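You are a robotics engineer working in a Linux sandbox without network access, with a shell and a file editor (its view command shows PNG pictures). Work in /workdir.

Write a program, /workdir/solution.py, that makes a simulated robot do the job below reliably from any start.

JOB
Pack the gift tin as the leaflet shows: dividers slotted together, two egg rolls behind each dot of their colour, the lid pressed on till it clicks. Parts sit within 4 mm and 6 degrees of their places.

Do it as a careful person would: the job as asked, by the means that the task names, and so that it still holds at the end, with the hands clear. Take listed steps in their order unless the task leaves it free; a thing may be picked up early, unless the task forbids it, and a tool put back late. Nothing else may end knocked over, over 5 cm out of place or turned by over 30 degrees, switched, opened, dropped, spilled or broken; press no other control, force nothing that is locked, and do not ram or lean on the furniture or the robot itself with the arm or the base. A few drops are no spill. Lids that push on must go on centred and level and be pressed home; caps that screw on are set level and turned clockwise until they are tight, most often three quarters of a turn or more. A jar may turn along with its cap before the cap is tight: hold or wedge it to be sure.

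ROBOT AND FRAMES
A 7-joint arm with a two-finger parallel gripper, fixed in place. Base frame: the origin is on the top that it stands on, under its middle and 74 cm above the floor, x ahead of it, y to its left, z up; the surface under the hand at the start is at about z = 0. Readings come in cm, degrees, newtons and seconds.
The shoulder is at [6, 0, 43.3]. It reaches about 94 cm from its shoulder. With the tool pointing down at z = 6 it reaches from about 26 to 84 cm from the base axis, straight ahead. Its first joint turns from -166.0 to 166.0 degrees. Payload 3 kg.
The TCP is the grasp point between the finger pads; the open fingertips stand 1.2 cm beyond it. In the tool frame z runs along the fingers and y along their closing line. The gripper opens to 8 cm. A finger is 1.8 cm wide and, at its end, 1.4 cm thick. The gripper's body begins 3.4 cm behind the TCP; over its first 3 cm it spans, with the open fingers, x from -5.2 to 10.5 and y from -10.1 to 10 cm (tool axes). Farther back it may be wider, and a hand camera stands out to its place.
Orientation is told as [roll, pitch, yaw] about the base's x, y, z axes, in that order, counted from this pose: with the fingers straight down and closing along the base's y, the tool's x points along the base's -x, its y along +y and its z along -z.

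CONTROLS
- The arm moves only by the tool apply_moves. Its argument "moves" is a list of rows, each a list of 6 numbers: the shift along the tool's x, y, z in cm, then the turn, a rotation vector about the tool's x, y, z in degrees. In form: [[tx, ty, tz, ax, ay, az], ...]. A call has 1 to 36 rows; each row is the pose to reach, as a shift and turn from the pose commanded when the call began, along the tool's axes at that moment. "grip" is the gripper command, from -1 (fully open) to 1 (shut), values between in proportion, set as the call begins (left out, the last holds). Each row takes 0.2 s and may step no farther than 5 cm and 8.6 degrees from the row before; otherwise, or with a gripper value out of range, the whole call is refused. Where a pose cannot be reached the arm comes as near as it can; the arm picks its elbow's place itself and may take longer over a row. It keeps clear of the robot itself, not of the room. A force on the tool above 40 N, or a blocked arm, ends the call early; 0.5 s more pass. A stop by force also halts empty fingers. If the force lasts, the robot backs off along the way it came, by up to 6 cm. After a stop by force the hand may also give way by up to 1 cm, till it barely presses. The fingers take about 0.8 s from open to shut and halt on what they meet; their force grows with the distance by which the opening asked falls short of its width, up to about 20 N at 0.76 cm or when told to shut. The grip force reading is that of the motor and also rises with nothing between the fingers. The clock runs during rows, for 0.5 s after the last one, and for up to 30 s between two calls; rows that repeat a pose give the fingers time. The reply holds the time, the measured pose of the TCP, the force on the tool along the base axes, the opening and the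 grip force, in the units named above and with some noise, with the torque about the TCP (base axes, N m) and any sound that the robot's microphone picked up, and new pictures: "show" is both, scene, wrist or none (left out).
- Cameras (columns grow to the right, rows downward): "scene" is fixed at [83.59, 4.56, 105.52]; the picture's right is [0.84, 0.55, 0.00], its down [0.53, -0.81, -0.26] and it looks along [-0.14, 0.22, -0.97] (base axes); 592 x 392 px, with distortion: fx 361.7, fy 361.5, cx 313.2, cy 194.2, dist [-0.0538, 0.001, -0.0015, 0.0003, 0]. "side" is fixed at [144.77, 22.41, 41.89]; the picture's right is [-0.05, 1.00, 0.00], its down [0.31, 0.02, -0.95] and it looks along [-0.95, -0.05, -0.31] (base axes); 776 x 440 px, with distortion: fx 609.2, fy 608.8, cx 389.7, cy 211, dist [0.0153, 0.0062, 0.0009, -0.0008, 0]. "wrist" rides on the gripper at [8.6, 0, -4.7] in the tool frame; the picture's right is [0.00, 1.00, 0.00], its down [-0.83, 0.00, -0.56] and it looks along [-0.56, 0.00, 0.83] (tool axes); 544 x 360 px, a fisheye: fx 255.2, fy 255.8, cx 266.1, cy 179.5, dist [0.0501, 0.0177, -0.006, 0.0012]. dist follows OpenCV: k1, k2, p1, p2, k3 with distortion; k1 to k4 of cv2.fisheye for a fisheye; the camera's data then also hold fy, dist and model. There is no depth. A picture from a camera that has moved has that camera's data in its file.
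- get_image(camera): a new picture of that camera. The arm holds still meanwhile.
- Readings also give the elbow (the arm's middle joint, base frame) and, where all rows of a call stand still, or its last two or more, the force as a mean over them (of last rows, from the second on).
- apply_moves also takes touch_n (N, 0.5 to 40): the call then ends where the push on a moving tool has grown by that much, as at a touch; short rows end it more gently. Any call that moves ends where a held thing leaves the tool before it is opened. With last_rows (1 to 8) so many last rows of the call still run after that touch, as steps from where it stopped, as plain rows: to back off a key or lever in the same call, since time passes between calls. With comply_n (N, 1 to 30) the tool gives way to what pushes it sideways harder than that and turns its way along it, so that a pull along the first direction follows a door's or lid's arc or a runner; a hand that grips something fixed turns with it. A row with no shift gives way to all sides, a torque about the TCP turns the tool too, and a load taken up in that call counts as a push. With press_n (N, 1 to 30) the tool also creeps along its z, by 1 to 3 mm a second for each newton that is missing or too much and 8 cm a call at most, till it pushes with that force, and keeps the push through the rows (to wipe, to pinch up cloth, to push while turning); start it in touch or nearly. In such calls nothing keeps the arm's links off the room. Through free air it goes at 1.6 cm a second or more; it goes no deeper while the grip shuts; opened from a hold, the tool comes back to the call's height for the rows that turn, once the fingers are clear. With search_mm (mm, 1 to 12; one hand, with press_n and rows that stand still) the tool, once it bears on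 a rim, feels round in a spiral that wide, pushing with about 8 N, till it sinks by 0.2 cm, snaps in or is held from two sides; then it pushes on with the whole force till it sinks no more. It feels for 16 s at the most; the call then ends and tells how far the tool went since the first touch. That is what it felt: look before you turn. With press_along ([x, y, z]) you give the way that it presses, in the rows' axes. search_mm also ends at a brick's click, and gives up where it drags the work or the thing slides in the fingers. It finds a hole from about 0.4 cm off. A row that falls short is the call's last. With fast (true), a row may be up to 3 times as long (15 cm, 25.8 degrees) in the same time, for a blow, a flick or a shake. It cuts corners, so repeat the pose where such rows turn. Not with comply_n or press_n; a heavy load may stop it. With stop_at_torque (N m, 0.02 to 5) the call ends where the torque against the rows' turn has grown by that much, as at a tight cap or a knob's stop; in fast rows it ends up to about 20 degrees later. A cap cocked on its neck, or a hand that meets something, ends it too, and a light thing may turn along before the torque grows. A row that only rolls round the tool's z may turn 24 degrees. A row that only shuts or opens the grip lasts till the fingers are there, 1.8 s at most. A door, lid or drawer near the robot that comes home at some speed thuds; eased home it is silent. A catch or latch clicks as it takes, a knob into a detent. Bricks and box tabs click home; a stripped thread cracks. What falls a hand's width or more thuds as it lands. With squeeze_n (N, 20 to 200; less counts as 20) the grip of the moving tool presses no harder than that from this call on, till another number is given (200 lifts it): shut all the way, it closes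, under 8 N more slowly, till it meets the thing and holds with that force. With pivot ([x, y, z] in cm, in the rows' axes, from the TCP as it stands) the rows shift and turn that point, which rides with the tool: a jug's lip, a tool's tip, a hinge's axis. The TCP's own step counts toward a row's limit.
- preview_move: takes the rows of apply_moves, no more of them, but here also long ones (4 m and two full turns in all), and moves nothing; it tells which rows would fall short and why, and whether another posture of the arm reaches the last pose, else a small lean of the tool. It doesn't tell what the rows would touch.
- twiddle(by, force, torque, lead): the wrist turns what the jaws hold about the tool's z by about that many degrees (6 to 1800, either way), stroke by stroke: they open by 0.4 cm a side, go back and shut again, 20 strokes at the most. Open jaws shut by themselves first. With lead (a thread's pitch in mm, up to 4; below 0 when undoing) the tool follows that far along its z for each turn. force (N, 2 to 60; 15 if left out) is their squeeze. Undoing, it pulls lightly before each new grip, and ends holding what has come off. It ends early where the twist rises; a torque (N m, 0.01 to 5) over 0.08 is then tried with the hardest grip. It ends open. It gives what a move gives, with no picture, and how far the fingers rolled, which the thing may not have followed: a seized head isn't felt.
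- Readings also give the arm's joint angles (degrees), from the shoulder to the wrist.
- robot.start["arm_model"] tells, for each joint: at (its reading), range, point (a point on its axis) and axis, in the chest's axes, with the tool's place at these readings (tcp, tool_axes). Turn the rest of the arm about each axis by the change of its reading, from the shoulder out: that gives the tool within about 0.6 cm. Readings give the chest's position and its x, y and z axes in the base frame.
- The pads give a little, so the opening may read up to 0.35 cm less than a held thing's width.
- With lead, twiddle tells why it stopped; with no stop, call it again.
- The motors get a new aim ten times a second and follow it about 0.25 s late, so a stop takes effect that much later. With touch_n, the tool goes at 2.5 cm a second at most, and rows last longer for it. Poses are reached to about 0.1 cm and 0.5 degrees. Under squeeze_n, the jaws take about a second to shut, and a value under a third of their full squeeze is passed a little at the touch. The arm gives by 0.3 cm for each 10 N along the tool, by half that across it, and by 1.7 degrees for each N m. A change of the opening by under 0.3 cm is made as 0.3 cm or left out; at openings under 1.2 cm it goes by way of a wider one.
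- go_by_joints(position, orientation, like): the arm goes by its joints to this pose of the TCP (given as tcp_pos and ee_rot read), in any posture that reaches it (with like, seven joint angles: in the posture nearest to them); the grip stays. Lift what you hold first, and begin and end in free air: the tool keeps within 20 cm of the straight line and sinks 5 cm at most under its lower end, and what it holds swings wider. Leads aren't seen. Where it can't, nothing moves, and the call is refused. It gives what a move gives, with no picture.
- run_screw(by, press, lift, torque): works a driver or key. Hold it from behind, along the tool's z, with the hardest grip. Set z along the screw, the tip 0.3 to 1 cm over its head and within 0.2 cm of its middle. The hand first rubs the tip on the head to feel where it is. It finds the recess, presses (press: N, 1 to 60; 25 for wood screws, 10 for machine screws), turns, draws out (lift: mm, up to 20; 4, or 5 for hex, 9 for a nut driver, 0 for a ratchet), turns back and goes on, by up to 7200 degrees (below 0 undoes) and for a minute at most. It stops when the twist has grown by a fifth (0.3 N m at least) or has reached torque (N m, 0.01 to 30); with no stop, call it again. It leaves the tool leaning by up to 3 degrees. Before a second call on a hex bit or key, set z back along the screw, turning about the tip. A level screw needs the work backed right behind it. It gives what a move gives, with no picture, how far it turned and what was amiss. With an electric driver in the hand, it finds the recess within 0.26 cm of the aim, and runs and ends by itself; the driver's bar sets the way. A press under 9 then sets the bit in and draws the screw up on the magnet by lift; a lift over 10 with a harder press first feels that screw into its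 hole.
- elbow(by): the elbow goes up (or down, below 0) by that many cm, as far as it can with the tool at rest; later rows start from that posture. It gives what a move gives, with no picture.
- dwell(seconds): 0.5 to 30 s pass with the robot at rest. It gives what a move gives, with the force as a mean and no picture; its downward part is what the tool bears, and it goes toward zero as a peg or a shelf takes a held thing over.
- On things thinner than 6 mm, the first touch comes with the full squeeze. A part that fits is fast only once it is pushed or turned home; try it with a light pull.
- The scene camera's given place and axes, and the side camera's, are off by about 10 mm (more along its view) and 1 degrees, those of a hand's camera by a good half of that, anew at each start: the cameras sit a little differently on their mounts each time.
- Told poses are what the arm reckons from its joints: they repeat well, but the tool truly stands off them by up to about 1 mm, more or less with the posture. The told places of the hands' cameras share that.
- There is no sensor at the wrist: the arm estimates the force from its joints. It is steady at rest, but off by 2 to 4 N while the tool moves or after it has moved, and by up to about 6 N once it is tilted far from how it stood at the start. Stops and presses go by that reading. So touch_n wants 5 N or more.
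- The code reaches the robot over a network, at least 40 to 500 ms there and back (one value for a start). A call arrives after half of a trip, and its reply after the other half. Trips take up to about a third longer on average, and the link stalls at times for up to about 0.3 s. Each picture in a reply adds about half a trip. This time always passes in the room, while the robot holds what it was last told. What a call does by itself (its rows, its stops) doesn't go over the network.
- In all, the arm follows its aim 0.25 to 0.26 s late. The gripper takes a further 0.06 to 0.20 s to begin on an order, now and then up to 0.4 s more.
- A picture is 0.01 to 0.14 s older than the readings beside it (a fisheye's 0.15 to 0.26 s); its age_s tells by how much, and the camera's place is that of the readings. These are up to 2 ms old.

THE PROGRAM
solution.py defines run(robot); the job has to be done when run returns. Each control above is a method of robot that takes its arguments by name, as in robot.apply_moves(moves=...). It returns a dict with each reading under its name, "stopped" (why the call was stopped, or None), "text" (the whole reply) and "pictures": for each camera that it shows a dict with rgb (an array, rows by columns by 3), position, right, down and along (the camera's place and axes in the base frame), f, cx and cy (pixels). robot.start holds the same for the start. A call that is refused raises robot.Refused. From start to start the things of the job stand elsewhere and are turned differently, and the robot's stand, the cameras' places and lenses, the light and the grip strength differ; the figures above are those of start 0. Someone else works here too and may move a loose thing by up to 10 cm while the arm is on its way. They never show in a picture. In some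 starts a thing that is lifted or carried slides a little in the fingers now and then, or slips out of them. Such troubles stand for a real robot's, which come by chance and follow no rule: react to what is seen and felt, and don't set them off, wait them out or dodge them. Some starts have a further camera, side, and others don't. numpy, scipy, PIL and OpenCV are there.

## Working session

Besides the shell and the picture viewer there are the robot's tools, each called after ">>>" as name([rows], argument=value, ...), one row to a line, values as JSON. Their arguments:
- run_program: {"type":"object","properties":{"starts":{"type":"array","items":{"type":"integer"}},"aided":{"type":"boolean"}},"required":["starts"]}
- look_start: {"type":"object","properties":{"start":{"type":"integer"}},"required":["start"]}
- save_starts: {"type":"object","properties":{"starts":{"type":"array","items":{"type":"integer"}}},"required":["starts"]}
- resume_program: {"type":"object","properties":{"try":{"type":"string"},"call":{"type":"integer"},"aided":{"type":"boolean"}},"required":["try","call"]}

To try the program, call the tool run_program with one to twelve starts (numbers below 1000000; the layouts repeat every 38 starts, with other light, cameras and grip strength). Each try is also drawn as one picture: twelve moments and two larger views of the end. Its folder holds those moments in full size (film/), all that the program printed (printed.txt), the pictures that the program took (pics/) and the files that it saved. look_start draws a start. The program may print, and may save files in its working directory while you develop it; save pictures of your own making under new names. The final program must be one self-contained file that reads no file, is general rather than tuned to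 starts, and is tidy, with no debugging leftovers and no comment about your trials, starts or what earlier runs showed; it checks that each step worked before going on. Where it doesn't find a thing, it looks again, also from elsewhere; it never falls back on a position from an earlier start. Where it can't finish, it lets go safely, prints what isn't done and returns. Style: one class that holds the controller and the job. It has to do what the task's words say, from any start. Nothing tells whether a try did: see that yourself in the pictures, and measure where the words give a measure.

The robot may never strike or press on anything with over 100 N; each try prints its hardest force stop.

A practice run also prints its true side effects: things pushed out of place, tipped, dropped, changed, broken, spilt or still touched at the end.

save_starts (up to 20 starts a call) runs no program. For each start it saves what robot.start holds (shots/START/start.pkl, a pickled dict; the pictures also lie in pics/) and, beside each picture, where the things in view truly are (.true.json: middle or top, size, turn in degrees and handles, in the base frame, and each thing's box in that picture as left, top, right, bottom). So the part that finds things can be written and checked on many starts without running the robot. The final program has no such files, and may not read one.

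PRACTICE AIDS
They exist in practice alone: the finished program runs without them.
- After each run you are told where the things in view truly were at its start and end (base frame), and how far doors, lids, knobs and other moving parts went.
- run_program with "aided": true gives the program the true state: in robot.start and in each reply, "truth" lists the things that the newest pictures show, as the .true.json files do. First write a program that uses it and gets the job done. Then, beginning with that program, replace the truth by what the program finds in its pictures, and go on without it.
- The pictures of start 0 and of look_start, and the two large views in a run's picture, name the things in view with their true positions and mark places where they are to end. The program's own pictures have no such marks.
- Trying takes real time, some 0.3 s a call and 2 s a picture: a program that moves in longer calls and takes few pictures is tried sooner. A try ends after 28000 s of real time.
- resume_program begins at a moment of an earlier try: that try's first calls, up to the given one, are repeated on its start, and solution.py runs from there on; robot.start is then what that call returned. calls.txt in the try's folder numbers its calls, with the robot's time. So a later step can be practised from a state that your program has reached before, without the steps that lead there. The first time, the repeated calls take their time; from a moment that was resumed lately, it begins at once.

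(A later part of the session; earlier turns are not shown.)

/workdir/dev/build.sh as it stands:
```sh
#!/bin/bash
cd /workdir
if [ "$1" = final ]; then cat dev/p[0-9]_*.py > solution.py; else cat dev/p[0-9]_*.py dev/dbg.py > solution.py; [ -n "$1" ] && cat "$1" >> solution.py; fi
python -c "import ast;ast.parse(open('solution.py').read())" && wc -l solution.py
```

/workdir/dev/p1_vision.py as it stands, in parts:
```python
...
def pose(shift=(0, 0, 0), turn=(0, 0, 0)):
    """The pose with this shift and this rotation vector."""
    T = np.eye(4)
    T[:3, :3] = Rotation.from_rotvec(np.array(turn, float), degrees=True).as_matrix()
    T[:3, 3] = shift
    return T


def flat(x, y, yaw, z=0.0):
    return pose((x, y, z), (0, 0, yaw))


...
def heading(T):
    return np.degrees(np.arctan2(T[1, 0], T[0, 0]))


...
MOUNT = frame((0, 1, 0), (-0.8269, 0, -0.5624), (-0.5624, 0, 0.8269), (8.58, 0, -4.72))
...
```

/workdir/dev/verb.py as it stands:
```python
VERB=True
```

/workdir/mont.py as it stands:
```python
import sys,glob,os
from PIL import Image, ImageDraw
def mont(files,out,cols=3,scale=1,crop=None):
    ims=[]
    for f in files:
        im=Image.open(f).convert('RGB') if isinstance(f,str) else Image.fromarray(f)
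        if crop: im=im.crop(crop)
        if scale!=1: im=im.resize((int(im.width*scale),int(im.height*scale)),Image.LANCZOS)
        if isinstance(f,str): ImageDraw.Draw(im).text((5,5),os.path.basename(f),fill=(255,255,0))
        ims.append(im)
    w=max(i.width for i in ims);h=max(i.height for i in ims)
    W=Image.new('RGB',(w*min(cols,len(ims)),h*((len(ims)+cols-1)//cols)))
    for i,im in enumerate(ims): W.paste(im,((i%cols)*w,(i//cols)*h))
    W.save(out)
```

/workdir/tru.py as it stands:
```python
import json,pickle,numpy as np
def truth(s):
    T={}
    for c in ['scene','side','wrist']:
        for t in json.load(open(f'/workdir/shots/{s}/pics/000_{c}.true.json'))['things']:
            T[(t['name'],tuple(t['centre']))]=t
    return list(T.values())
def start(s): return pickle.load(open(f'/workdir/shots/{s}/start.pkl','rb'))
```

```bash
cd /workdir; cat dev/p2_arm.py; cat dev/dbg.py; cat dev/util.py
```

```text
# ---------------------------------------------------------------- the arm

SHOULDER, UPPER_ARM, FOREARM, WRIST = np.array([(6, 0, 43.3), (8.25, 0, 31.6), (-8.25, 0, 38.4), (-8.8, 0, 20.7)])
RANGES = np.array([(-164, 164), (-99, 99), (-164, 164), (33, 174), (-164, 164), (-33, 179), (-209, 119)], float)
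HAND_BALLS = np.array([(x, y, -4.5, 1.1) for x in (-0.9, 0.9) for y in np.linspace(-9, 9, 11)]
                      + [(0, y, -7.6, 3.0) for y in np.linspace(-7.3, 7.3, 6)]
                      + [(-4.4, -0.9, -5.2, 1.0), (-4.4, 0.9, -5.2, 1.0), (-3.6, 0, -7, 2.2), (9.2, 0, -5.6, 2.2),
                         (6.5, 0, -7.3, 1.0), (0, -6, -13.5, 3.0), (0, 0, -12.5, 4.5), (0, 0, -16.5, 4.5)])


def spin(axis, angles):
    """Rotation matrices about the y (1) or z (2) axis, for an array of angles."""
    c, s = np.cos(np.radians(angles)), np.sin(np.radians(angles))
    i, j = (axis + 1) % 3, (axis + 2) % 3
    R = np.zeros(np.shape(angles) + (3, 3))
    R[..., axis, axis], R[..., i, i], R[..., j, j], R[..., j, i], R[..., i, j] = 1, c, c, s, -s
    return R


def links(q):
    """Elbow, wrist and tool poses for rows of joint angles."""
    q = np.atleast_2d(q).T
    R = spin(2, q[0]) @ spin(1, q[1]) @ spin(2, q[2])
    elbow = SHOULDER + R @ UPPER_ARM
    R = R @ spin(1, q[3])
    wrist = elbow + R @ FOREARM
    R = R @ spin(2, q[4]) @ spin(1, q[5])
    tools = np.tile(np.eye(4), (len(R), 1, 1))
    tools[:, :3, 3], tools[:, :3, :3] = wrist + R @ WRIST, R @ spin(2, q[6])
    return elbow, wrist, tools


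def postures(T):
    """Rows of joint angles that put the tool at pose T, with the last joint stepped through its range."""
    q7, wrist_side, shoulder_side = [a.ravel() for a in np.meshgrid(np.arange(-206, 118, 3.0), (1, -1), (1, -1))]
    R = T[:3, :3] @ spin(2, -q7)
    d = T[:3, 3] - R @ WRIST - SHOULDER
    bend = ((d ** 2).sum(1) - UPPER_ARM @ UPPER_ARM - FOREARM @ FOREARM) / (2 * norm(UPPER_ARM) * norm(FOREARM))
    straight = np.arctan2(UPPER_ARM[0], UPPER_ARM[2]) - np.arctan2(FOREARM[0], FOREARM[2])
    q4 = np.degrees(straight + np.arccos(np.clip(bend, -1, 1)))
    a, _, b = (spin(1, -q4) @ UPPER_ARM + FOREARM).T
    x, y, z = np.einsum("nij,ni->jn", R, d)
    sine = -y / a
    cosine = wrist_side * np.sqrt(np.maximum(1 - sine ** 2, 0))
    q5 = np.degrees(np.arctan2(sine, cosine))
    q6 = (np.degrees(np.arctan2(a * cosine, b) - np.arctan2(x, z)) + 90) % 360 - 90
    R = R @ spin(1, -q6) @ spin(2, -q5) @ spin(1, -q4)
    s = shoulder_side
    q1, q2, q3 = np.degrees([np.arctan2(s * R[:, 1, 2], s * R[:, 0, 2]), s * np.arccos(np.clip(R[:, 2, 2], -1, 1)),
                             np.arctan2(s * R[:, 2, 1], -s * R[:, 2, 0])])
    q = np.stack([q1, q2, q3, q4, q5, q6, q7], 1)
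    return q[(np.abs(bend) < 1) & (np.abs(sine) < 1) & ((q > RANGES[:, 0] + 2) & (q < RANGES[:, 1] - 2)).all(1)]


def strain(q):
    """How awkward postures are: near the ends of the joints' ranges, or twisted."""
    spare = np.minimum(q - RANGES[:, 0], RANGES[:, 1] - q)
    return (3 * np.exp(-spare / 9)).sum(-1) + (q[..., 2] / 90) ** 2 + (q[..., 4] / 90) ** 2


def obstacle(T, x, y, z, rounding=0.0):
    span = limits(x, y, z)
    return np.r_[inv(T @ pose(span.mean(1)))[:3].ravel(), (span[:, 1] - span[:, 0]) / 2, rounding]


def gaps(balls, obstacles):
    """For each row of balls (x, y, z, radius), the least distance to the obstacles."""
    o = np.array(obstacles)
    back = o[:, :12].reshape(-1, 3, 4)
    local = (balls[..., :3] @ back[:, :, :3].reshape(-1, 3).T).reshape(balls.shape[:-1] + (-1, 3)) + back[:, :, 3]
    out = np.abs(local) - o[:, 12:15]
    distance = norm(np.maximum(out, 0), axis=-1) + np.minimum(out.max(-1), 0) - o[:, 15]
    return (distance - balls[..., 3:]).min((-2, -1))


def finger_balls(opening):
    return np.array([(0, s * (opening / 2 + y), z, 0.95) for s in (-1, 1)
                     for y, z in ((0.6, 0.3), (0.7, -1.0), (1.7, -2.4))])


def part_balls(kind):
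    x, y = HALF[kind]
    return np.array([(u, v, z, 0) for u in np.linspace(-x, x, int(x) + 2) for v in (-y, y) for z in (0, 3)])


STAND = [obstacle(pose(), 200, 200, (-20, 0)), obstacle(pose(), (-20, 14.5), (-14, 22), (0, 10)),
         obstacle(pose((-16.5, 17, 0)), 0, 0, (0, 150), 4.0)]
COLUMN = [obstacle(pose(), (-3, 6), 0.5, (10, 16), 6.8), obstacle(pose(), (6, 6), 0, (10, 44), 5.8)]


def hand_gaps(tools, balls, obstacles):
    """For an array of tool poses, how far the balls that ride on the tool keep from everything."""
    tools = np.asarray(tools)
    middles = balls[:, :3] @ tools[:, :3, :3].transpose(0, 2, 1) + tools[:, None, :3, 3]
    return gaps(np.concatenate([middles, np.tile(balls[:, 3:], (len(tools), 1, 1))], 2), STAND + COLUMN + obstacles)


def arm_gaps(q, obstacles):
    """For rows of joint angles, how far the arm's links keep from the room."""
    elbow, wrist, tools = links(q)
    chain = [(tools[:, :3, 3] - WRIST[2] * tools[:, :3, 2], 6.0), (wrist, 8.5), ((2 * wrist + elbow) / 3, 8.5),
             ((wrist + 2 * elbow) / 3, 8.0), (elbow, 10.0), ((elbow + SHOULDER) / 2, 8.0)]
    return gaps(np.stack([np.c_[p, np.full(len(p), r)] for p, r in chain], 1), STAND + obstacles)


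def between(a, b):
    return np.linspace(a, b, int(np.abs(b - a).max() / 2) + 3)




# ---- development hooks
import pickle, time, traceback
np.set_printoptions(precision=2, suppress=True, linewidth=200)
_fit, _search, _names = fit, search, name_flavours
LOG = []
class Spy:
    def __init__(s, r): s.r = r; s.start = r.start; s.Refused = r.Refused; s.n = 0; s.truth = {}
    def __getattr__(s, name):
        def call(**k):
            s.n += 1
            try: o = getattr(s.r, name)(**k)
            except s.Refused as e:
                print('  #%d REFUSED %s %s' % (s.n, name, str(e)[:200])); raise
            if name == 'preview_move':
                if 'would fall short' in o: print('  #%d preview: %s' % (s.n, o['text'][:260]))
            elif name != 'get_image':
                m = k.get('moves')
                if VERB or o['stopped'] or o.get('heard') or 'out of reach' in o['text']:
                    print('  #%d %s t%.0f %s p%s F%s w%.2f/%.1f %s %s %s' % (s.n, name[:5], o['clock'], np.array(m[-1]) if m else np.array(o['joint angles']).round(), np.array(o['tcp_pos']), np.array(o['force']), o['grip_width'], o['gripper_force'], (o['stopped'] or '')[:90], o.get('heard', ''), 'OUT OF REACH' * ('out of reach' in o['text'])))
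                if name == 'go_by_joints' and np.abs(np.array(o['joint angles']) - k['like']).max() > 8: print('  #%d posture differs' % s.n, np.array(k['like']).round(), np.array(o['joint angles']).round())
            if 'truth' in o and o.get('pictures'): s.truth = o['truth']
            return o
        return call
class Dev(GiftTinJob):
    def note(s, *a): print('[#%d t%.0f]' % (s.robot.n, s.state['clock']), *a)
    def true(s, part):
        c = carry(s.where(part), (0, 0, HEIGHT[part['kind']] / 2)); key = part['kind'] if part['kind'] != 'roll' else part['flavour'] + ' egg'
        T = [t for t in s.robot.truth if key in t['name']]
        if not T: return ''
        t = min(T, key=lambda t: norm(t['centre'] - c)); W = s.where(part)
        return 'true-belief %s dyaw %.1f tilt %s(%.1f)' % ((t['centre'] - c) @ W[:3, :3], 0 if part['kind'] == 'roll' else (t['yaw'] - heading(W) + 90) % 180 - 90, t['tilt'], np.degrees(np.arccos(min(1, W[2, 2]))))
    def look(s):
        v = super().look(); v['n'] = s.robot.n
        LOG.append(dict(n=s.robot.n, pic=s.state['pictures']['wrist'], lens=s.lens, hand=s.hand(), places=dict(s.places), parts=[dict(p) for p in s.parts], dots=s.dots, truth=s.robot.truth, state={k: v for k, v in s.state.items() if k not in ('pictures', 'truth')}))
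        return v
    def spot(s, view):
        t = time.process_time(); super().spot(view); s.note('spot', view['model'], {k: six(v)[[0, 1, 5]].round(0).tolist() for k, v in s.places.items()}, '%.0fs' % (time.process_time() - t))
    def calibrate(s):
        v = super().calibrate(); s.note('calibrate', len(v), 'lens', six(s.lens), 'tin', six(s.places['tin'])); return v
    def track(s, name, view, span=0.0):
        a = s.places[name]; FITS.clear(); ok = super().track(name, view, span)
        s.note('track', name, span, ok, FITS, six(inv(a) @ s.places[name])); return ok
    def track_leaflet(s, views):
        a = s.places['leaflet']; FITS.clear(); super().track_leaflet(views); s.note('leaflet', FITS, six(inv(a) @ s.places['leaflet']))
    def take(s, part, seat):
        s.note('TAKE', part['kind'], part['flavour'], s.where(part)[:3, 3]); ok = super().take(part, seat)
        s.note('taken', ok, 'w', s.state['grip_width'], s.state['gripper_force'], 'tilt %.0f' % np.degrees(np.arcsin(s.hand()[2, 0])), s.joints().round()); return ok
    def in_hand(s, part, view):
        a = part['at']; b = s.true(part); r = super().in_hand(part, view); s.note('in_hand %.2f' % r, six(inv(a) @ part['at']), '| before', b, '| after', s.true(part)); return r
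    def seated(s, part):
        FITS.clear(); r = super().seated(part); s.note('seated', r if r is None else round(r, 2), FITS, s.true(part)); return r
    def press(s, *a):
        r = super().press(*a); s.note('press', r); return r
FITS = []
def fit(*a, **k):
    r = _fit(*a, **k); FITS.append(round(r[1], 2)); return r
def name_flavours(c):
    r = _names(c); print('   flavours', [n[:2] for n in r[0]], round(float(r[1]), 2)); return r
VERB = False
def run(robot):
    job = Dev(Spy(robot))
    try: job.run()
    except Exception: traceback.print_exc(); print(traceback.format_exc())
    job.note('END'); pickle.dump(LOG, open('log.pkl', 'wb'))
import sys,pickle,time
sys.path[:0]=['/workdir','/workdir/dev']
import glob as _g
for _f in sorted(_g.glob('/workdir/dev/p[0-9]_*.py')): exec(compile(open(_f).read(),_f,'exec'))
from mont import mont
from tru import truth,start
np.set_printoptions(precision=2,suppress=True,linewidth=200)
def mkview(p,h=None):
    v=dict(p); v['rgb']=np.asarray(p['rgb'],np.float32); v['told']=frame(p['right'],p['down'],p['along'],p['position'])
    v['camera']=v['told'] if h is None else v['told']@pose(h[:3],h[3:]); return v
def logs(run,cam='wrist'):
    return [r for r in pickle.load(open('/workdir/runs/'+run+'/log.pkl','rb')) if cam in r['pictures']]
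H0=np.array([0.01,-0.64,-0.63,0.38,0.35,0.01])
def draw(view,solids,T,s=3,pad=15,others=(),reach=1.5):
    match=match_edges(view,solids,T,reach,others)
    im=cv2.resize(np.clip(view['rgb']*1.2,0,255).astype(np.uint8),None,fx=s,fy=s,interpolation=cv2.INTER_CUBIC)
    uv=project(view,carry(T,match[0])); m=misses(view,match,T)
    for (u,v),w,e in zip(uv,match[3],m):
        c=(0,0,255) if w<0.3 else (0,255,0) if abs(e)<0.5 else (255,255,0) if abs(e)<1 else (255,0,0)
        cv2.circle(im,(int((u+.5)*s*16-8),int((v+.5)*s*16-8)),16,c,-1,cv2.LINE_AA,4)
    if not len(uv): return im
    a=np.maximum(uv.min(0)-pad,0).astype(int)*s;b=(uv.max(0)+pad).astype(int)*s
    return im[a[1]:b[1],a[0]:b[0]]
ARR=['green tea','plain','strawberry','black sesame','cocoa','cocoa','black sesame','plain','green tea','strawberry']
LAY={**pickle.load(open('/workdir/dev/lay0.pkl','rb')),**pickle.load(open('/workdir/dev/lay1.pkl','rb'))}
```

```bash
cd /workdir; sed -n 1,330p dev/p3_job.py
```

```text
# ---------------------------------------------------------------- the job

# Jaw openings: on the way to a part, holding it, letting go of it.
JAWS = {"long": (1.8, 0, 1.3), "short": (1.8, 0, 1.3), "roll": (3.4, 1.6, 3.0), "lid": (8, 0, 8)}
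# How far a thing may be expected to stand off: shifts along its axes, then turns about them.
ON_TABLE = (0.8, 0.8, 0.08, 0.15, 0.15, 3)
IN_FINGERS = (0.5, 0.2, 0.6, 1.0, 6, 1.0)
CARRY_HEIGHT = 12.5


class Stuck(Exception):
    """The job cannot go on."""


class GiftTinJob:
    def __init__(self, robot):
        self.robot, self.state = robot, robot.start
        self.lens = np.eye(4)    # the hand camera's true place, from its told one
        self.tie = np.eye(4)     # the tool's pose as the hand camera reckons it, from its told one
        self.opening = self.state["grip_width"]
        self.places = {}         # tin, rack, block, lid, leaflet
        self.ruled_out = []      # spots that only looked like a thing from afar
        self.dots = []
        self.parts = [dict(kind="short" if k else "long", flavour=None, on="rack", at=slot)
                      for k, slot in enumerate(RACK_SLOTS)]
        self.parts += [dict(kind="roll", flavour=None, on="block", at=hole) for hole in HOLES]
        self.parts += [dict(kind="lid", flavour=None, on="lid", at=np.eye(4))]

    # ------------------------------------------------------------ what is where

    def where(self, part):
        return (self.hand() if part["on"] == "hand" else self.places[part["on"]]) @ part["at"]

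    def parts_on(self, name, but=None):
        return [part for part in self.parts if part["on"] == name and part is not but]

    def model(self, name, but=None):
        """A thing's solids in its own frame, with the parts that it holds."""
        solids = {"tin": tin_model, "rack": rack_model, "block": block_model, "leaflet": leaflet_model,
                  "lid": list, "hand": lambda: finger_model(self.state["grip_width"])}[name]()
        if name == "tin":
            solids += dots_model(self.dots)
        for part in self.parts_on(name, but):
            solids += placed(part["at"], part_model(part["kind"], part["flavour"]))
        return solids

    def obstacles(self):
        shapes = {"tin": [(10.3, 4.2, (0, 4)), (6.8, 2.75, (0, RIM)), (200, (36, 60), (0, 150))],
                  "rack": [(8, (-3.5, 10.4), (0, 3.4))], "block": [(12, 5.3, (0, 4))], "lid": [],
                  "leaflet": [(21, (14, 17), (0, 25))]}
        found = [obstacle(T, *shape) for name, T in self.places.items() for shape in shapes[name]]
        if "leaflet" in self.places:
            found.append(obstacle(self.places["leaflet"] @ LEAFLET_FACE, 21, (0, 30.4), (-3, 0)))
        else:
            found.append(obstacle(pose(), 200, 200, (0, 24)))
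        for part in self.parts:
            if part["on"] in self.places:
                (x, y), r = HALF[part["kind"]], 0.5 * (part["kind"] == "roll")
                found.append(obstacle(self.where(part), x - r, y - r, (r, HEIGHT[part["kind"]] - r), r))
        return found

    # ------------------------------------------------------------ moving

    def joints(self):
        return np.array(self.state["joint angles"], float)

    def told_hand(self):
        T = pose(self.state["tcp_pos"])
        T[:3, :3] = Rotation.from_euler("xyz", self.state["ee_rot"], degrees=True).as_matrix()
        return T @ pose(turn=(0, 180, 0))

    def hand(self):
        return self.tie @ self.told_hand()

    def rows(self, goal, step=3.0, lead=(0, 0, 0)):
        """Rows that bring the tool's point lead to where it lies at goal; tiny turns are left out."""
        hand = self.hand()
        turn = six(inv(hand) @ goal)[3:]
        turn *= norm(turn) > 0.45
        shift = (carry(goal, lead) - carry(hand @ pose(turn=turn), lead)) @ hand[:3, :3]
        n = int(np.clip(np.ceil(max(norm(shift) / step, norm(turn) / 7)), 1, 35))
        return [(np.r_[shift, turn] * min(k + 1, n) / n).tolist() for k in range(n + 1)]

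    def move(self, goal, step=3.0, lead=(0, 0, 0), **options):
        """Goes straight to goal; tells whether nothing stopped the arm."""
        self.state = self.robot.apply_moves(moves=self.rows(goal, step, lead), **options)
        return not self.state["stopped"]

    def settle(self, goal, lead=(0, 0, 0), within=0.05):
        """Goes to goal and corrects until the point lead is there."""
        for k in range(4):
            if not self.move(goal, 0.6 if k else 2.0, lead):
                return False
            if norm((carry(goal, lead) - carry(self.hand(), lead))[:2]) < within:
                break
        return norm(carry(goal, lead) - carry(self.hand(), lead)) < 0.3

    def in_reach(self, *goals):
        """Whether the arm, from its present posture, can follow straight lines through these poses."""
        rows = [self.rows(goal)[-1] for goal in goals]
        return "would fall short" not in self.robot.preview_move(moves=rows)

    def jaws(self, opening):
        if opening != self.opening:
            self.state = self.robot.apply_moves(moves=[[0] * 6] * 2, grip=1 - opening / 4, squeeze_n=20)
            self.opening = opening

    def posture(self, low, high):
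        """Cost and joint angles of the best posture at pose high from which the arm gets down to low."""
        a, b = postures(low), postures(high)
        if len(a) == 0 or len(b) == 0:
            return np.inf, None
        change = np.abs(b[:, None] - a).max(2)
        cost = (strain(a) + (change / 50) ** 2).min(1) + strain(b) + np.abs(b - self.joints()).max(1) / 150
        for k in np.argsort(cost)[:40:4]:
            if arm_gaps([b[k], a[change[k].argmin()]], self.obstacles()).min() > 1.0:
                return cost[k], b[k]
        return np.inf, None

    def route(self, goal):
        """Postures that lead to the posture goal clear of everything, or None."""
        obstacles = self.obstacles()
        balls = [HAND_BALLS, finger_balls(self.opening)]
        for part in self.parts_on("hand"):
            balls.append(np.c_[carry(part["at"], part_balls(part["kind"])[:, :3]), part_balls(part["kind"])[:, 3]])

        def gap(q):
            return np.minimum(hand_gaps(links(q)[2], np.vstack(balls), obstacles), arm_gaps(q, obstacles))

        def detours(q):
            T = links(q)[2][0]
            outward = unit((T[:3, 3] - SHOULDER) * (1, 1, 0))
            found = [(0, [])]
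            for up, out in ((6, 0), (5, 10), (14, 0), (14, -10), (20, 12), (26, 0)):
                near = postures(pose(outward * out + (0, 0, up)) @ T)
                if len(near):
                    found.append((np.hypot(up, out) + 4, [near[norm(near - q, axis=1).argmin()]]))
            return found

        start = self.joints()
        ends = gap([start, goal])
        pairs = sorted(itertools.product(detours(start), detours(goal)), key=lambda p: p[0][0] + p[1][0])
        for (_, first), (_, last) in pairs:
            stops = [start, *first, *last, goal]
            path = np.vstack([between(a, b) for a, b in zip(stops, stops[1:])])
            points = links(path)[2][:, :3, 3]
            gone = np.r_[0, np.cumsum(norm(np.diff(points, axis=0), axis=1))]
            needed = np.minimum(2.0, np.minimum(ends[0] + gone / 12, ends[1] + (gone[-1] - gone) / 12) - 0.4)
            if (gap(path) > needed).all():
                return stops[1:]
        return None

    def swing(self, goal):
        """Goes by the joints to the posture goal, in pieces that keep near their straight lines."""
        start = self.joints()
        tools = links(between(start, goal))[2]
        points = tools[:, :3, 3]
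        bulge = norm(points - np.linspace(points[0], points[-1], len(points)), axis=1).max()
        if bulge > 14 or points[:, 2].min() < min(points[0, 2], points[-1, 2]) - 3.5:
            return self.swing((start + goal) / 2) and self.swing(goal)
        turn = Rotation.from_matrix((tools[-1] @ pose(turn=(0, 180, 0)))[:3, :3]).as_euler("xyz", degrees=True)
        try:
            self.state = self.robot.go_by_joints(position=points[-1].tolist(), orientation=turn.tolist(),
                                                 like=goal.tolist())
        except self.robot.Refused:
            return False
        return not self.state["stopped"] and norm(self.state["tcp_pos"] - points[-1]) < 1.0

    def travel(self, goal):
        stops = self.route(goal)
        return stops is not None and all(self.swing(q) for q in stops)

    # ------------------------------------------------------------ looking

    def view(self, picture):
        told = frame(picture["right"], picture["down"], picture["along"], picture["position"])
        return dict(picture, rgb=np.asarray(picture["rgb"], np.float32), told=told, camera=told, hidden=[])

    def look(self):
        """A picture from the hand camera, taken at rest."""
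        self.state = self.robot.apply_moves(moves=[[0] * 6], show="wrist")
        view = self.view(self.state["pictures"]["wrist"])
        self.tie = view["told"] @ inv(MOUNT) @ inv(self.told_hand())
        return dict(view, camera=view["told"] @ self.lens, hidden=placed(self.hand(), self.model("hand")))

    def look_at(self, point, yaws, distance, tilts=(0, 12, 25), aside=0.0):
        """A picture of a point from the handiest of these directions; None if there is none."""
        back = inv(MOUNT @ pose((aside, 0, distance)))[:3, 3]
        back = -carry(MOUNT, (aside, 0, distance))
        tools = [downward(point, yaw, tilt) @ pose(back) for yaw in yaws for tilt in tilts]
        room = hand_gaps(tools, np.vstack([HAND_BALLS, finger_balls(self.opening)]), self.obstacles())
        ways = [self.posture(T, T) for T, gap in zip(tools, room) if gap > 3]
        for cost, q in sorted(ways, key=lambda way: way[0])[:4]:
            if q is not None and self.travel(q):
                return self.look()
        return None

    def spot(self, view):
        """Notes the rough places of the things that are still missing and that this picture shows."""
        eye = view["camera"][:3, 3]
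        span = max(0.13 * eye[2], 8)
        ticks = np.arange(-40, 111, 2 * span), np.arange(-110, 111, 2 * span)
        spots = [p for p in itertools.product(*ticks) if norm(p) < 100 + span and norm(p - eye[:2]) < 1.3 * eye[2]]
        for name, least, z, turn in (("block", 0.68, 4, 180), ("rack", 0.76, 3, 360), ("tin", 0.55, 4, 180),
                                     ("leaflet", 0.56, 8, 360), ("lid", 0.55, 4, 180)):
            if name in self.places or {"leaflet": "tin", "lid": "leaflet"}.get(name, name) not in [*self.places, name]:
                continue
            if name == "leaflet":
                sides = [self.places["tin"] @ flat(0, 0, a) @ flat(x, 21, 0) for a in (0, 180) for x in (-11, 11)]
                tiles = [(T[:2, 3], heading(T) + np.arange(-24, 25, 8)) for T in sides]
                found = scan(view, self.model(name), tiles, 12, 1.0, z)
            else:
                found = scan(view, self.model(name), [(p, np.arange(0, turn, 15)) for p in spots], span, 0.5, z)
            for likeness, T in found:
                taken = [P for other, P in self.places.items() if other != "leaflet"]
                taken += [P for other, P in self.ruled_out if other == name]
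                printed = name == "lid" and np.isfinite(cast(
                    placed(self.places["leaflet"], leaflet_model()), eye, unit(carry(T, [(0, 0, z)]) - eye))[1][0])
                if likeness > least and not printed and all(norm((P - T)[:2, 3]) > 7 for P in taken):
                    self.places[name] = T
                    break

    def survey(self):
        """Looks from one high pose after another until every thing has a place."""
        for azimuth in (None, 20, 75, -35, 50, -10, 105, -70):
            if len(self.places) == 5:
                return
            if azimuth is not None:
                point = carry(flat(SHOULDER[0], 0, azimuth), (45, 0, 0))
                view = self.look_at(point, [azimuth], 56, (12, 20))
                if view is None:
                    continue
            self.spot(self.view(self.robot.get_image(camera="scene")["pictures"]["scene"]))
            if azimuth is not None:
                self.spot(view)
        if len(self.places) < 5:
            raise Stuck("not found: " + ", ".join({"tin", "rack", "block", "lid", "leaflet"} - set(self.places)))

    def track(self, name, view, span=0.0):
        """Measures a thing's pose anew in a hand camera's picture; tells whether it was found."""
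        solids, T = self.model(name), self.places[name]
        if span:
            yaws = heading(T) + np.arange(0, 360 if name == "rack" else 180, 10) - 90
            likeness, T = search(view, solids, T[:2, 3], span, yaws)
            _, T = search(view, solids, T[:2, 3], 1.5, heading(T) + np.arange(-6, 7, 3), 0.4)
        T, share = fit(view, solids, T, ON_TABLE, others=view["hidden"])
        if share < 0.45:
            return False
        self.places[name] = T if name == "tin" else flat(T[0, 3], T[1, 3], heading(T), T[2, 3])
        return True

    def inspect(self, name):
        """Finds a thing from near by, where it was last seen or, failing that, anywhere; gives the picture."""
        for _ in range(4):
            self.survey()
            point = carry(self.places[name], (0, 3.5 * (name == "rack"), 4))
            yaws = np.arange(0, 360, 30)
            for distance in (27, 34):
                view = self.look_at(point, yaws, distance, (-10, 0, 12, 25))
                if view and self.track(name, view, 12):
                    return view
                yaws = heading(self.hand()) + np.array([-90, -60, 0, 60, 90])
            self.ruled_out.append((name, self.places.pop(name)))
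        raise Stuck(f"the {name} was not found")

    def calibrate(self):
        """Looks at the tin from all round; from that, finds it and how the hand camera sits on its mount."""
        for _ in range(3):
            self.survey()
            views, matches, tin = [], [], self.places["tin"]
            for yaw, tilt, aside in ((0, 25, 5), (90, 0, -5), (135, 15, 6), (180, 25, -5), (270, 0, 5), (315, 15, -6)):
                view = self.look_at(carry(tin, (0, 0, 5)), heading(tin) + yaw + np.array([-15, 0, 15]), 24, [tilt], aside)
                if view is None:
                    continue
                likeness, T = search(view, tin_model(), tin[:2, 3], 6, heading(tin) + np.arange(-12, 13, 3), 0.4)
                T, share = fit(view, tin_model(), T, (1, 1, 1, 1, 1, 3), (7, 4, 2), view["hidden"])
                if likeness > 0.55 and share > 0.45:
                    tin = flat(T[0, 3], T[1, 3], heading(T))
                    views.append(view)
                    matches.append(match_edges(view, tin_model(), T, 2, view["hidden"]))
                elif not views:
                    break
            if len(views) >= 4:
                break
            self.ruled_out.append(("tin", self.places.pop("tin")))
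            self.places.pop("leaflet")
        else:
            raise Stuck("the tin was not found")

        def tin_poses(x):
            return [pose(slack) @ tin @ flat(*x[6:9]) for slack in x[9:].reshape(-1, 3)]

        x, doubt = np.zeros(9 + 3 * len(views)), np.r_[[1.5] * 6, 2, 2, 3, [0.03] * 3 * len(views)]
        for scale in (30, 4, 1, 0.8):
            x = solve(lambda v: np.concatenate([misses(view, match, T, view["told"] @ pose(v[:3], v[3:6]))
                                                for view, match, T in zip(views, matches, tin_poses(v))]),
                      np.concatenate([match[3] for match in matches]), doubt, x, scale)
            self.lens = pose(x[:3], x[3:6])
            views = [dict(view, camera=view["told"] @ self.lens) for view in views]
            if scale == 1:
                matches = [match_edges(view, tin_model(), T, 1.5, view["hidden"]) for view, T in zip(views, tin_poses(x))]
        self.places["tin"] = tin @ flat(*x[6:9])
        return views

    def read_dots(self, views):
        """Finds the tin's front and the flavour of each dot on it."""
        readings = []
        for view, turn in itertools.product(views, (0, 180)):
            T = self.places["tin"] @ flat(0, 0, turn)
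            if unit(carry(inv(T), view["camera"][:3, 3]) - DOTS[2])[1] < -0.25:
                patch = [(u, 0, v) for u in (-0.3, 0, 0.3) for v in (-0.3, 0, 0.3)]
                colours = np.median(sample(view, carry(T, DOTS[:, None] + patch)), 1)
                if np.isfinite(colours).all():
                    readings.append((*name_flavours(colours), T))
        if not readings or min(r[1] for r in readings) > 0.3:
            raise Stuck("the dots on the tin could not be read")
        self.dots, _, self.places["tin"] = min(readings, key=lambda r: r[1])

    def ring_colours(self, view, rolls):
        t = np.arange(24) * np.pi / 12
        ring = np.stack([0.76 * np.cos(t), 0.76 * np.sin(t), 0 * t + HEIGHT["roll"]], 1)
        return np.percentile(sample(view, np.array([carry(self.where(roll), ring) for roll in rolls])), 65, axis=1)

    def read_rolls(self):
        rolls = self.parts_on("block")
        for _ in range(3):
            colours = self.ring_colours(self.inspect("block"), rolls)
            if np.isfinite(colours).all():
                flavours, misfit = name_flavours(colours)
                if misfit < 0.35:
```

```bash
cd /workdir; sed -n 331,800p dev/p3_job.py
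```

```text
                    for roll, flavour in zip(rolls, flavours):
                        roll["flavour"] = flavour
                    return
        raise Stuck("the rolls' flavours could not be told")

    def track_leaflet(self, views):
        for view in views:
            T = self.places["leaflet"]
            likeness, T = search(view, leaflet_model(), T[:2, 3], 10, heading(T) + np.arange(-20, 21, 4), 0.8, 6)
            T, share = fit(view, leaflet_model(), T, (1, 1, 0.05, 0.1, 0.1, 3), (8, 4, 3), view["hidden"])
            if likeness > 0.5:
                self.places["leaflet"] = T
                return

    # ------------------------------------------------------------ taking and setting parts

    def grasps(self, kind):
        """Pairs of a cost and a tool pose in the part's frame."""
        if kind == "roll":
            return [(abs(tilt) / 15, downward((0, 0, 8.0), yaw, tilt))
                    for yaw in range(0, 360, 15) for tilt in (0, 12, 22, 30, 38, 46)]
        if kind == "lid":
            return [(abs(tilt) / 8 + abs(x) / 2 + abs(z - 2.9) + abs(roll) / 2, downward((x, 0, z), yaw, tilt, roll))
                    for yaw in (0, 180) for tilt in (0, 12) for x in (-3.5, -2, 0, 2, 3.5) for z in (2.9, 3.6)
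                    for roll in (-14, -7, 0, 7, 14)]
        tilts = (0, 10, 18) if kind == "long" else (-10, 0, 12, 22, 30, 36, 42, 48, 55, 65)
        return [(abs(tilt) / 25 + 3 * (z - 7.1), downward((0, 0, z), yaw, tilt))
                for yaw in (0, 180) for tilt in tilts for z in (7.1, 7.5, 7.9)]

    def seat_options(self, kind, seat):
        """The ways in which a part may stand in its seat."""
        turns = {"roll": range(0, 360, 15), "lid": (0,)}.get(kind, (0, 180))
        return [seat @ flat(0, 0, turn) for turn in turns]

    def release_lift(self, kind, grasp):
        """How far over its seat a part is let go, so that the fingertips keep above what is in the tin."""
        if kind in ("long", "lid"):
            return 0.0
        dip = 1.2 * abs(grasp[2, 2]) + 0.9 * abs(grasp[2, 0])
        return HEIGHT[kind] + 0.25 + dip - grasp[2, 3]

    def ways(self, lows, lifts, costs, fingers):
        """Of these tool poses, those that can be reached from above: index and posture over it, best first."""
        obstacles = self.obstacles()
        found = []
        for k, (low, lift) in enumerate(zip(lows, lifts)):
            column = [raised(low, z) for z in np.linspace(0, lift, 4)]
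            gap = hand_gaps(column, HAND_BALLS, obstacles).min()
            if gap > 0.2 and (fingers is None or hand_gaps(column, finger_balls(fingers), obstacles).min() > 0.1):
                a, b = postures(low), postures(column[-1])
                if len(a) and len(b):
                    extra = costs[k] + 4 * max(1.2 - gap, 0)
                    found.append((extra + strain(a).min() + (strain(b) + np.abs(b - self.joints()).max(1) / 150).min(),
                                  k, column[-1]))
        for _, k, high in sorted(found, key=lambda way: way[0]):
            q = self.posture(lows[k], high)[1]
            if q is not None:
                yield k, q

    def ways_in(self, kind, grasp, seat):
        """Ways to bring a part, held by this grasp, to its seat: its pose there and the posture over it."""
        seats, lift = self.seat_options(kind, seat), self.release_lift(kind, grasp)
        lows = [raised(self.places["tin"] @ S @ grasp, lift) for S in seats]
        for k, q in self.ways(lows, [CARRY_HEIGHT - seat[2, 3] - lift] * len(lows), [0] * len(lows), None):
            yield seats[k], q

    def take(self, part, seat):
        """Takes a part from its place and lifts it; tells whether it is in the fingers."""
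        kind, name = part["kind"], part["on"]
        costs, grasps = zip(*self.grasps(kind))
        source, lift = self.where(part), CARRY_HEIGHT - 1.5 - part["at"][2, 3]
        self.jaws(JAWS[kind][0])
        ways = self.ways([source @ G for G in grasps], [lift] * len(grasps), costs, self.opening)
        for k, q in itertools.islice(((k, q) for k, q in ways if next(self.ways_in(kind, grasps[k], seat), None)), 10):
            grasp = grasps[k]
            if self.travel(q) and self.in_reach(source @ grasp, raised(source @ grasp, lift)):
                break
        else:
            raise Stuck(f"no way to reach the {kind} part")
        view = self.look()
        if not self.track(name, view) or norm((self.where(part) - source)[:2, 3]) > 1.0:
            if not self.track(name, view, 12):
                self.inspect(name)
            return False
        goal = self.where(part) @ grasp
        if not (self.settle(raised(goal, HEIGHT[kind] - grasp[2, 3] + 2.2), within=0.1)
                and self.move(goal, 0.5, touch_n=8) and self.settle(goal)):
            self.move(raised(self.hand(), lift))
            return False
        at = inv(self.hand()) @ self.where(part)
        self.jaws(JAWS[kind][1])
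        if kind == "roll":
            at = at @ flat(0, 0, -heading(inv(self.where(part)) @ self.hand() @ pose(turn=(0, 180, 0))))
        across = six(frame(np.cross((0, np.sign(at[1, 1]), 0), at[:3, 2]), (0, np.sign(at[1, 1]), 0),
                           at[:3, 2] * (1, 0, 1), at[:3, 3] * (1, 0, 1)))
        home = dict(part)
        part.update(on="hand", at=pose(across[:3], across[3:]))
        self.move(raised(self.hand(), 3.5), 0.5)
        self.move(raised(self.hand(), lift - 3.5), 1.5)
        if self.holding(kind):
            return True
        part.update(home)
        return False

    def holding(self, kind):
        least, most = {"roll": (1.66, 2.2), "lid": (5.3, 6.2)}.get(kind, (0.06, 0.45))
        return least < self.state["grip_width"] < most

    def in_hand(self, part, view):
        """Measures how a part sits in the fingers; gives the share of its edges that agree."""
        kind = part["kind"]
        grip = pose((0, 0, HEIGHT[kind] - 1.0))
        others = placed(self.hand(), self.model("hand", part)) + placed(self.places["tin"], self.model("tin"))
        doubt = IN_FINGERS if kind in ("roll", "lid") else (0.02, 0.2, 0.02, 1.0, 0.2, 1.0)
        T, share = fit(view, placed(inv(grip), part_model(kind, part["flavour"])), self.where(part) @ grip,
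                       doubt, others=others)
        if share > 0.35:
            part["at"] = inv(self.hand()) @ T @ inv(grip)
        return share

    def put(self, part, seat):
        """Carries the held part to the tin and lowers it into its seat."""
        kind = part["kind"]
        for S, q in itertools.islice(self.ways_in(kind, inv(part["at"]), seat), 6):
            low = raised(self.places["tin"] @ S @ inv(part["at"]), self.release_lift(kind, inv(part["at"])))
            if self.travel(q) and self.in_reach(low):
                break
        else:
            raise Stuck(f"no way to bring the {kind} part to the tin")
        view = self.look()
        self.track("tin", view)
        self.in_hand(part, view)
        grasp, lead = inv(part["at"]), part["at"][:3, 3]
        goal = self.places["tin"] @ S @ grasp
        mouth = {"long": RIM, "short": 9.2}.get(kind, 10.0) - seat[2, 3]
        last = self.release_lift(kind, grasp)
        self.settle(raised(goal, mouth + 0.6), lead)
        for height in (mouth - 0.6, mouth - 2, (mouth - 2 + last) / 2, last):
            if not self.move(raised(goal, height), 0.4, lead, touch_n=7):
                break
        self.jaws(JAWS[kind][2])
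        part.update(on="tin", at=S)
        self.move(raised(self.hand(), CARRY_HEIGHT - seat[2, 3] - last - 2), 2.0)

    def seated(self, part):
        """How far a part stands over its seat, judged from a picture; None where it isn't seen there."""
        kind = part["kind"]
        tin = self.places["tin"]
        if kind in ("long", "short"):
            view = self.look_at(carry(tin @ part["at"], (0, 0, 7)), heading(tin) + np.array([45, 135, 225, 315]), 20)
        else:
            view = self.look()
        self.track("tin", view)
        others = view["hidden"] + placed(self.places["tin"], self.model("tin", part))
        top = pose((0, 0, HEIGHT[kind]))
        solids = placed(inv(top), part_model(kind, part["flavour"]))
        play = 0.15 if kind == "roll" else 0.04
        fits = [fit(view, solids, raised(self.where(part) @ top, z), (play, play, 1, 1, 1, 1), (4, 2), others)
                for z in (0, 0.7, 1.4, 2.1)]
        T, share = max(fits, key=lambda found: found[1])
        return (T[2, 3] - (self.where(part) @ top)[2, 3]) if share > 0.35 else None

    def press(self, point, force):
        """Presses down on a point with the shut fingertips; gives the height at which they stopped."""
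        self.jaws(0)
        lows = [downward(point + (0, 0, 1.2), heading(self.places["tin"]) + yaw) for yaw in range(0, 360, 45)]
        for k, q in itertools.islice(self.ways(lows, [5] * len(lows), [0] * len(lows), None), 4):
            if self.travel(q) and self.in_reach(lows[k]):
                self.look()
                self.settle(raised(lows[k], 2.5), within=0.1)
                self.move(raised(lows[k], -1.2), 0.2, touch_n=force)
                height = self.hand()[2, 3] - 1.2
                self.move(raised(lows[k], 6), 2.0)
                return height
        raise Stuck("no way to press on the tin")

    def pack(self, part, seat):
        for _ in range(5):
            if self.take(part, seat):
                break
        else:
            raise Stuck(f"the {part['kind']} part could not be taken")
        self.put(part, seat)
        if part["kind"] == "lid":
            self.press(carry(self.where(part), (0, 0, HEIGHT["lid"])), 32)
        self.seated(part)

    def work(self):
        views = self.calibrate()
        self.read_dots(views)
        self.track_leaflet(views)
        self.inspect("rack")
        long, *shorts = self.parts_on("rack")
        self.pack(long, flat(0, 0, 0, FLOOR))
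        shorts.sort(key=lambda part: -norm((self.where(part)[:3, 3] - SHOULDER)[:2]))
        for k, part in enumerate(shorts):
            self.pack(part, flat((k - 1.5) * PITCH, 0, 90, FLOOR))
        self.read_rolls()
        for flavour in FLAVOURS:
            x = (self.dots.index(flavour) - 2) * 2.63
            for y, part in zip((1.3, -1.3), [p for p in self.parts_on("block") if p["flavour"] == flavour]):
                self.pack(part, flat(x, y, 0, FLOOR))
        view = self.inspect("lid")
        self.track_leaflet([view])
        lid = self.places["lid"]
        band = np.array([(x, y, HEIGHT["lid"]) for x in np.linspace(-4.8, 4.8, 40) for y in np.linspace(0.2, 1.3, 6)])
        bright = [np.nanmean(sample(view, carry(lid @ flat(0, 0, a), band[None]))) for a in (0, 180)]
        self.places["lid"] = lid @ flat(0, 0, 180 * int(np.argmax(bright)))
        self.pack(self.parts[-1], flat(0, 0, 0, 6.2))

    def run(self):
        try:
            self.work()
        except Stuck as trouble:
            print("Not done:", trouble)


def run(robot):
    GiftTinJob(robot).run()
```

```bash
cd /workdir; python - <<'E'
p='dev/p3_job.py'; s=open(p).read()
s=s.replace("at = at @ flat(0, 0, -heading(","at = at @ flat(0, 0, heading(")
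s=s.replace("        back = inv(MOUNT @ pose((aside, 0, distance)))[:3, 3]\n","")
open(p,'w').write(s)
E
dev/build.sh dev/verb.py
```

```text
1102 solution.py
```

>>> run_program(starts=[0], aided=true)

```text
start 0: the program ran to its end; ended at 581 s after 398 calls; force stops 0; side effects: none; picture: runs/007_start0/film.png
truly, at the start (base frame, cm): long divider middle [33.8, 22.7, 5.1], turned -33.0 degrees; short divider middle [23.9, 19.1, 5.1], turned 57.0 degrees; short divider middle [27.4, 16.8, 5.1], turned 57.0 degrees; short divider middle [30.9, 14.4, 5.1], turned 57.0 degrees; short divider middle [34.4, 12.1, 5.1], turned 57.0 degrees; plain egg roll middle [81.6, 27.1, 5.1], turned -124.0 degrees; plain egg roll middle [74.7, 25.1, 5.1], turned -77.0 degrees; cocoa egg roll middle [86.3, 17.5, 5.1], turned -30.0 degrees; cocoa egg roll middle [73.9, 32.2, 5.1], turned 17.0 degrees; green tea egg roll middle [70.9, 27.6, 5.1], turned 64.0 degrees; green tea egg roll middle [85.4, 24.5, 5.1], turned 111.0 degrees; strawberry egg roll middle [78.6, 22.6, 5.1], turned 158.0 degrees; strawberry egg roll middle [89.2, 22.0, 5.1], turned -155.0 degrees; black sesame egg roll middle [77.7, 29.6, 5.1], turned -108.0 degrees; black sesame egg roll middle [82.4, 20.0, 5.1], turned -61.0 degrees; gift tin lid middle [25.5, 36.0, 2.2], turned 0.0 degrees
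truly, at the end (base frame, cm): long divider middle [53.1, 26.7, 5.4], turned 0.0 degrees; short divider middle [57.1, 26.7, 5.4], turned 102.0 degrees; short divider middle [54.4, 26.7, 5.4], turned 90.0 degrees; short divider middle [51.8, 26.7, 5.4], turned 90.0 degrees; short divider middle [49.1, 26.7, 5.4], turned 90.0 degrees; plain egg roll middle [53.5, 34.7, 1.0], turned -44.0 degrees; plain egg roll middle [47.8, 25.4, 5.8], turned -118.0 degrees; cocoa egg roll middle [50.3, 25.3, 5.8], turned -115.0 degrees; cocoa egg roll middle [50.2, 28.2, 5.8], turned -23.0 degrees; green tea egg roll middle [53.0, 25.3, 5.8], turned 97.0 degrees; green tea egg roll middle [52.9, 27.8, 5.8], turned 39.0 degrees; strawberry egg roll middle [56.1, 19.0, 2.2], turned -176.0 degrees; strawberry egg roll middle [55.6, 28.0, 5.8], turned 121.0 degrees; black sesame egg roll middle [58.2, 28.1, 5.8], turned -148.0 degrees; black sesame egg roll middle [58.5, 25.4, 5.8], turned -101.0 degrees; gift tin lid middle [53.1, 26.7, 8.4], turned 0.0 degrees
 0.    0.01 -3.5  -0.   -0.   -0.  ] p[25.52 36.04  6.4 ] F[ 0.6  1.  -1. ] w5.87/20.1   
  #379 apply t556 [ 0.01  0.02 -7.5  -0.   -0.   -0.  ] p[25.48 36.03 13.97] F[ 0.9 -0.5 -1.8] w5.87/19.1   
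[#379 t556] taken True w 5.87 19.1 tilt 0 [ 81.  18. -14. 152.  23.  11.  44.]
  #380 go_by t558 [ 39.  19.  -9. 129.   6.  33.  25.] p[53.04 26.83 21.59] F[-0.1  0.1 -1.1] w5.87/20.3   
  #381 go_by t559 [ 38.  27.  -7. 128.   8.  26.  23.] p[53.06 26.84 15.59] F[ 1.1  0.7 -1.1] w5.87/19.8   
  #383 apply t560 [0 0 0 0 0 0] p[53.03 26.84 15.58] F[ 1.2  0.7 -1.2] w5.87/20.2   
[#383 t560] track tin 0.0 False [0.44] [ 0.  0.  0. -0. -0.  0.]
[#383 t560] in_hand 0.68 [-0.07  0.03  0.07 -0.02  0.65  0.22] | before true-belief [ 0.06 -0.16  0.01] dyaw -0.5 tilt 0(0.5) | after true-belief [ 0.11 -0.19 -0.06] dyaw -0.7 tilt 0(1.1)
  #384 apply t561 [-0.07 -0.16  2.   -0.11 -0.88  0.43] p[53.09 26.7  13.57] F[-0.2 -0.3 -1.2] w5.87/19.8   
  #385 apply t562 [ 0.02 -0.02  1.19 -0.    0.   -0.  ] p[53.11 26.67 12.36] F[-0.1  0.5 -0.5] w5.87/19.8   
  #386 apply t564 [ 0.04  0.01  1.38 -0.    0.   -0.  ] p[53.05 26.65 10.98] F[ 1.8 -0.2 -1.3] w5.87/20.2   
  #387 apply t565 [-0.03  0.03  0.9  -0.    0.   -0.  ] p[53.09 26.73 10.11] F[ 0.4  0.8 -0.1] w5.87/19.9   
  #388 apply t567 [ 0.01 -0.06  0.93 -0.    0.   -0.  ] p[53.1  26.7   9.23] F[-1.2  1.8  1.5] w5.87/20.0   
  #389 apply t568 [0 0 0 0 0 0] p[53.08 26.68  9.13] F[ 0.7  0.2 -0.9] w7.97/0.0   
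  #390 apply t570 [-0.04  0.04 -4.3   0.    0.    0.  ] p[53.09 26.66 13.48] F[ 0.7  0.9 -1.1] w7.97/0.0   
  #391 apply t571 [0 0 0 0 0 0] p[53.09 26.66 13.46] F[ 0.7  1.  -1.2] w0.00/15.7   
  #392 go_by t572 [ 38.  26.  -8. 128.   8.  26.  24.] p[53.06 26.82 16.84] F[ 0.9  1.5 -1.2] w0.00/15.1   
  #394 apply t573 [0 0 0 0 0 0] p[53.09 26.81 16.83] F[ 0.6  1.2 -1.3] w0.00/15.0   
  #395 apply t574 [ 0.04 -0.09  2.49  0.    0.    0.  ] p[53.01 26.68 14.32] F[ 1.4 -0.6  0. ] w0.00/15.4   
  #396 apply t579 [-0.05  0.04  3.68  0.    0.    0.  ] p[53.06 26.87 11.7 ] F[-7.3 -2.4 23.1] w0.00/15.7  snap 
  #397 apply t581 [-0.01 -0.12 -6.14  0.    0.    0.  ] p[53.1  26.63 16.83] F[ 0.5  1.4 -0.6] w0.00/15.7   
[#397 t581] press 10.502594427243725
  #398 apply t581 [0 0 0 0 0 0] p[53.11 26.63 16.83] F[ 0.5  1.3 -0.7] w0.00/15.9   
[#398 t581] track tin 0.0 True [0.75] [-0.03  0.03 -0.03  0.04  0.1  -0.37]
[#398 t581] seated -0.01 [0.75, 0.89, 0.9, 0.87, 0.04] true-belief [ 0.06 -0.16 -0.04] dyaw 0.1 tilt 0(0.4)
[#398 t581] END
```

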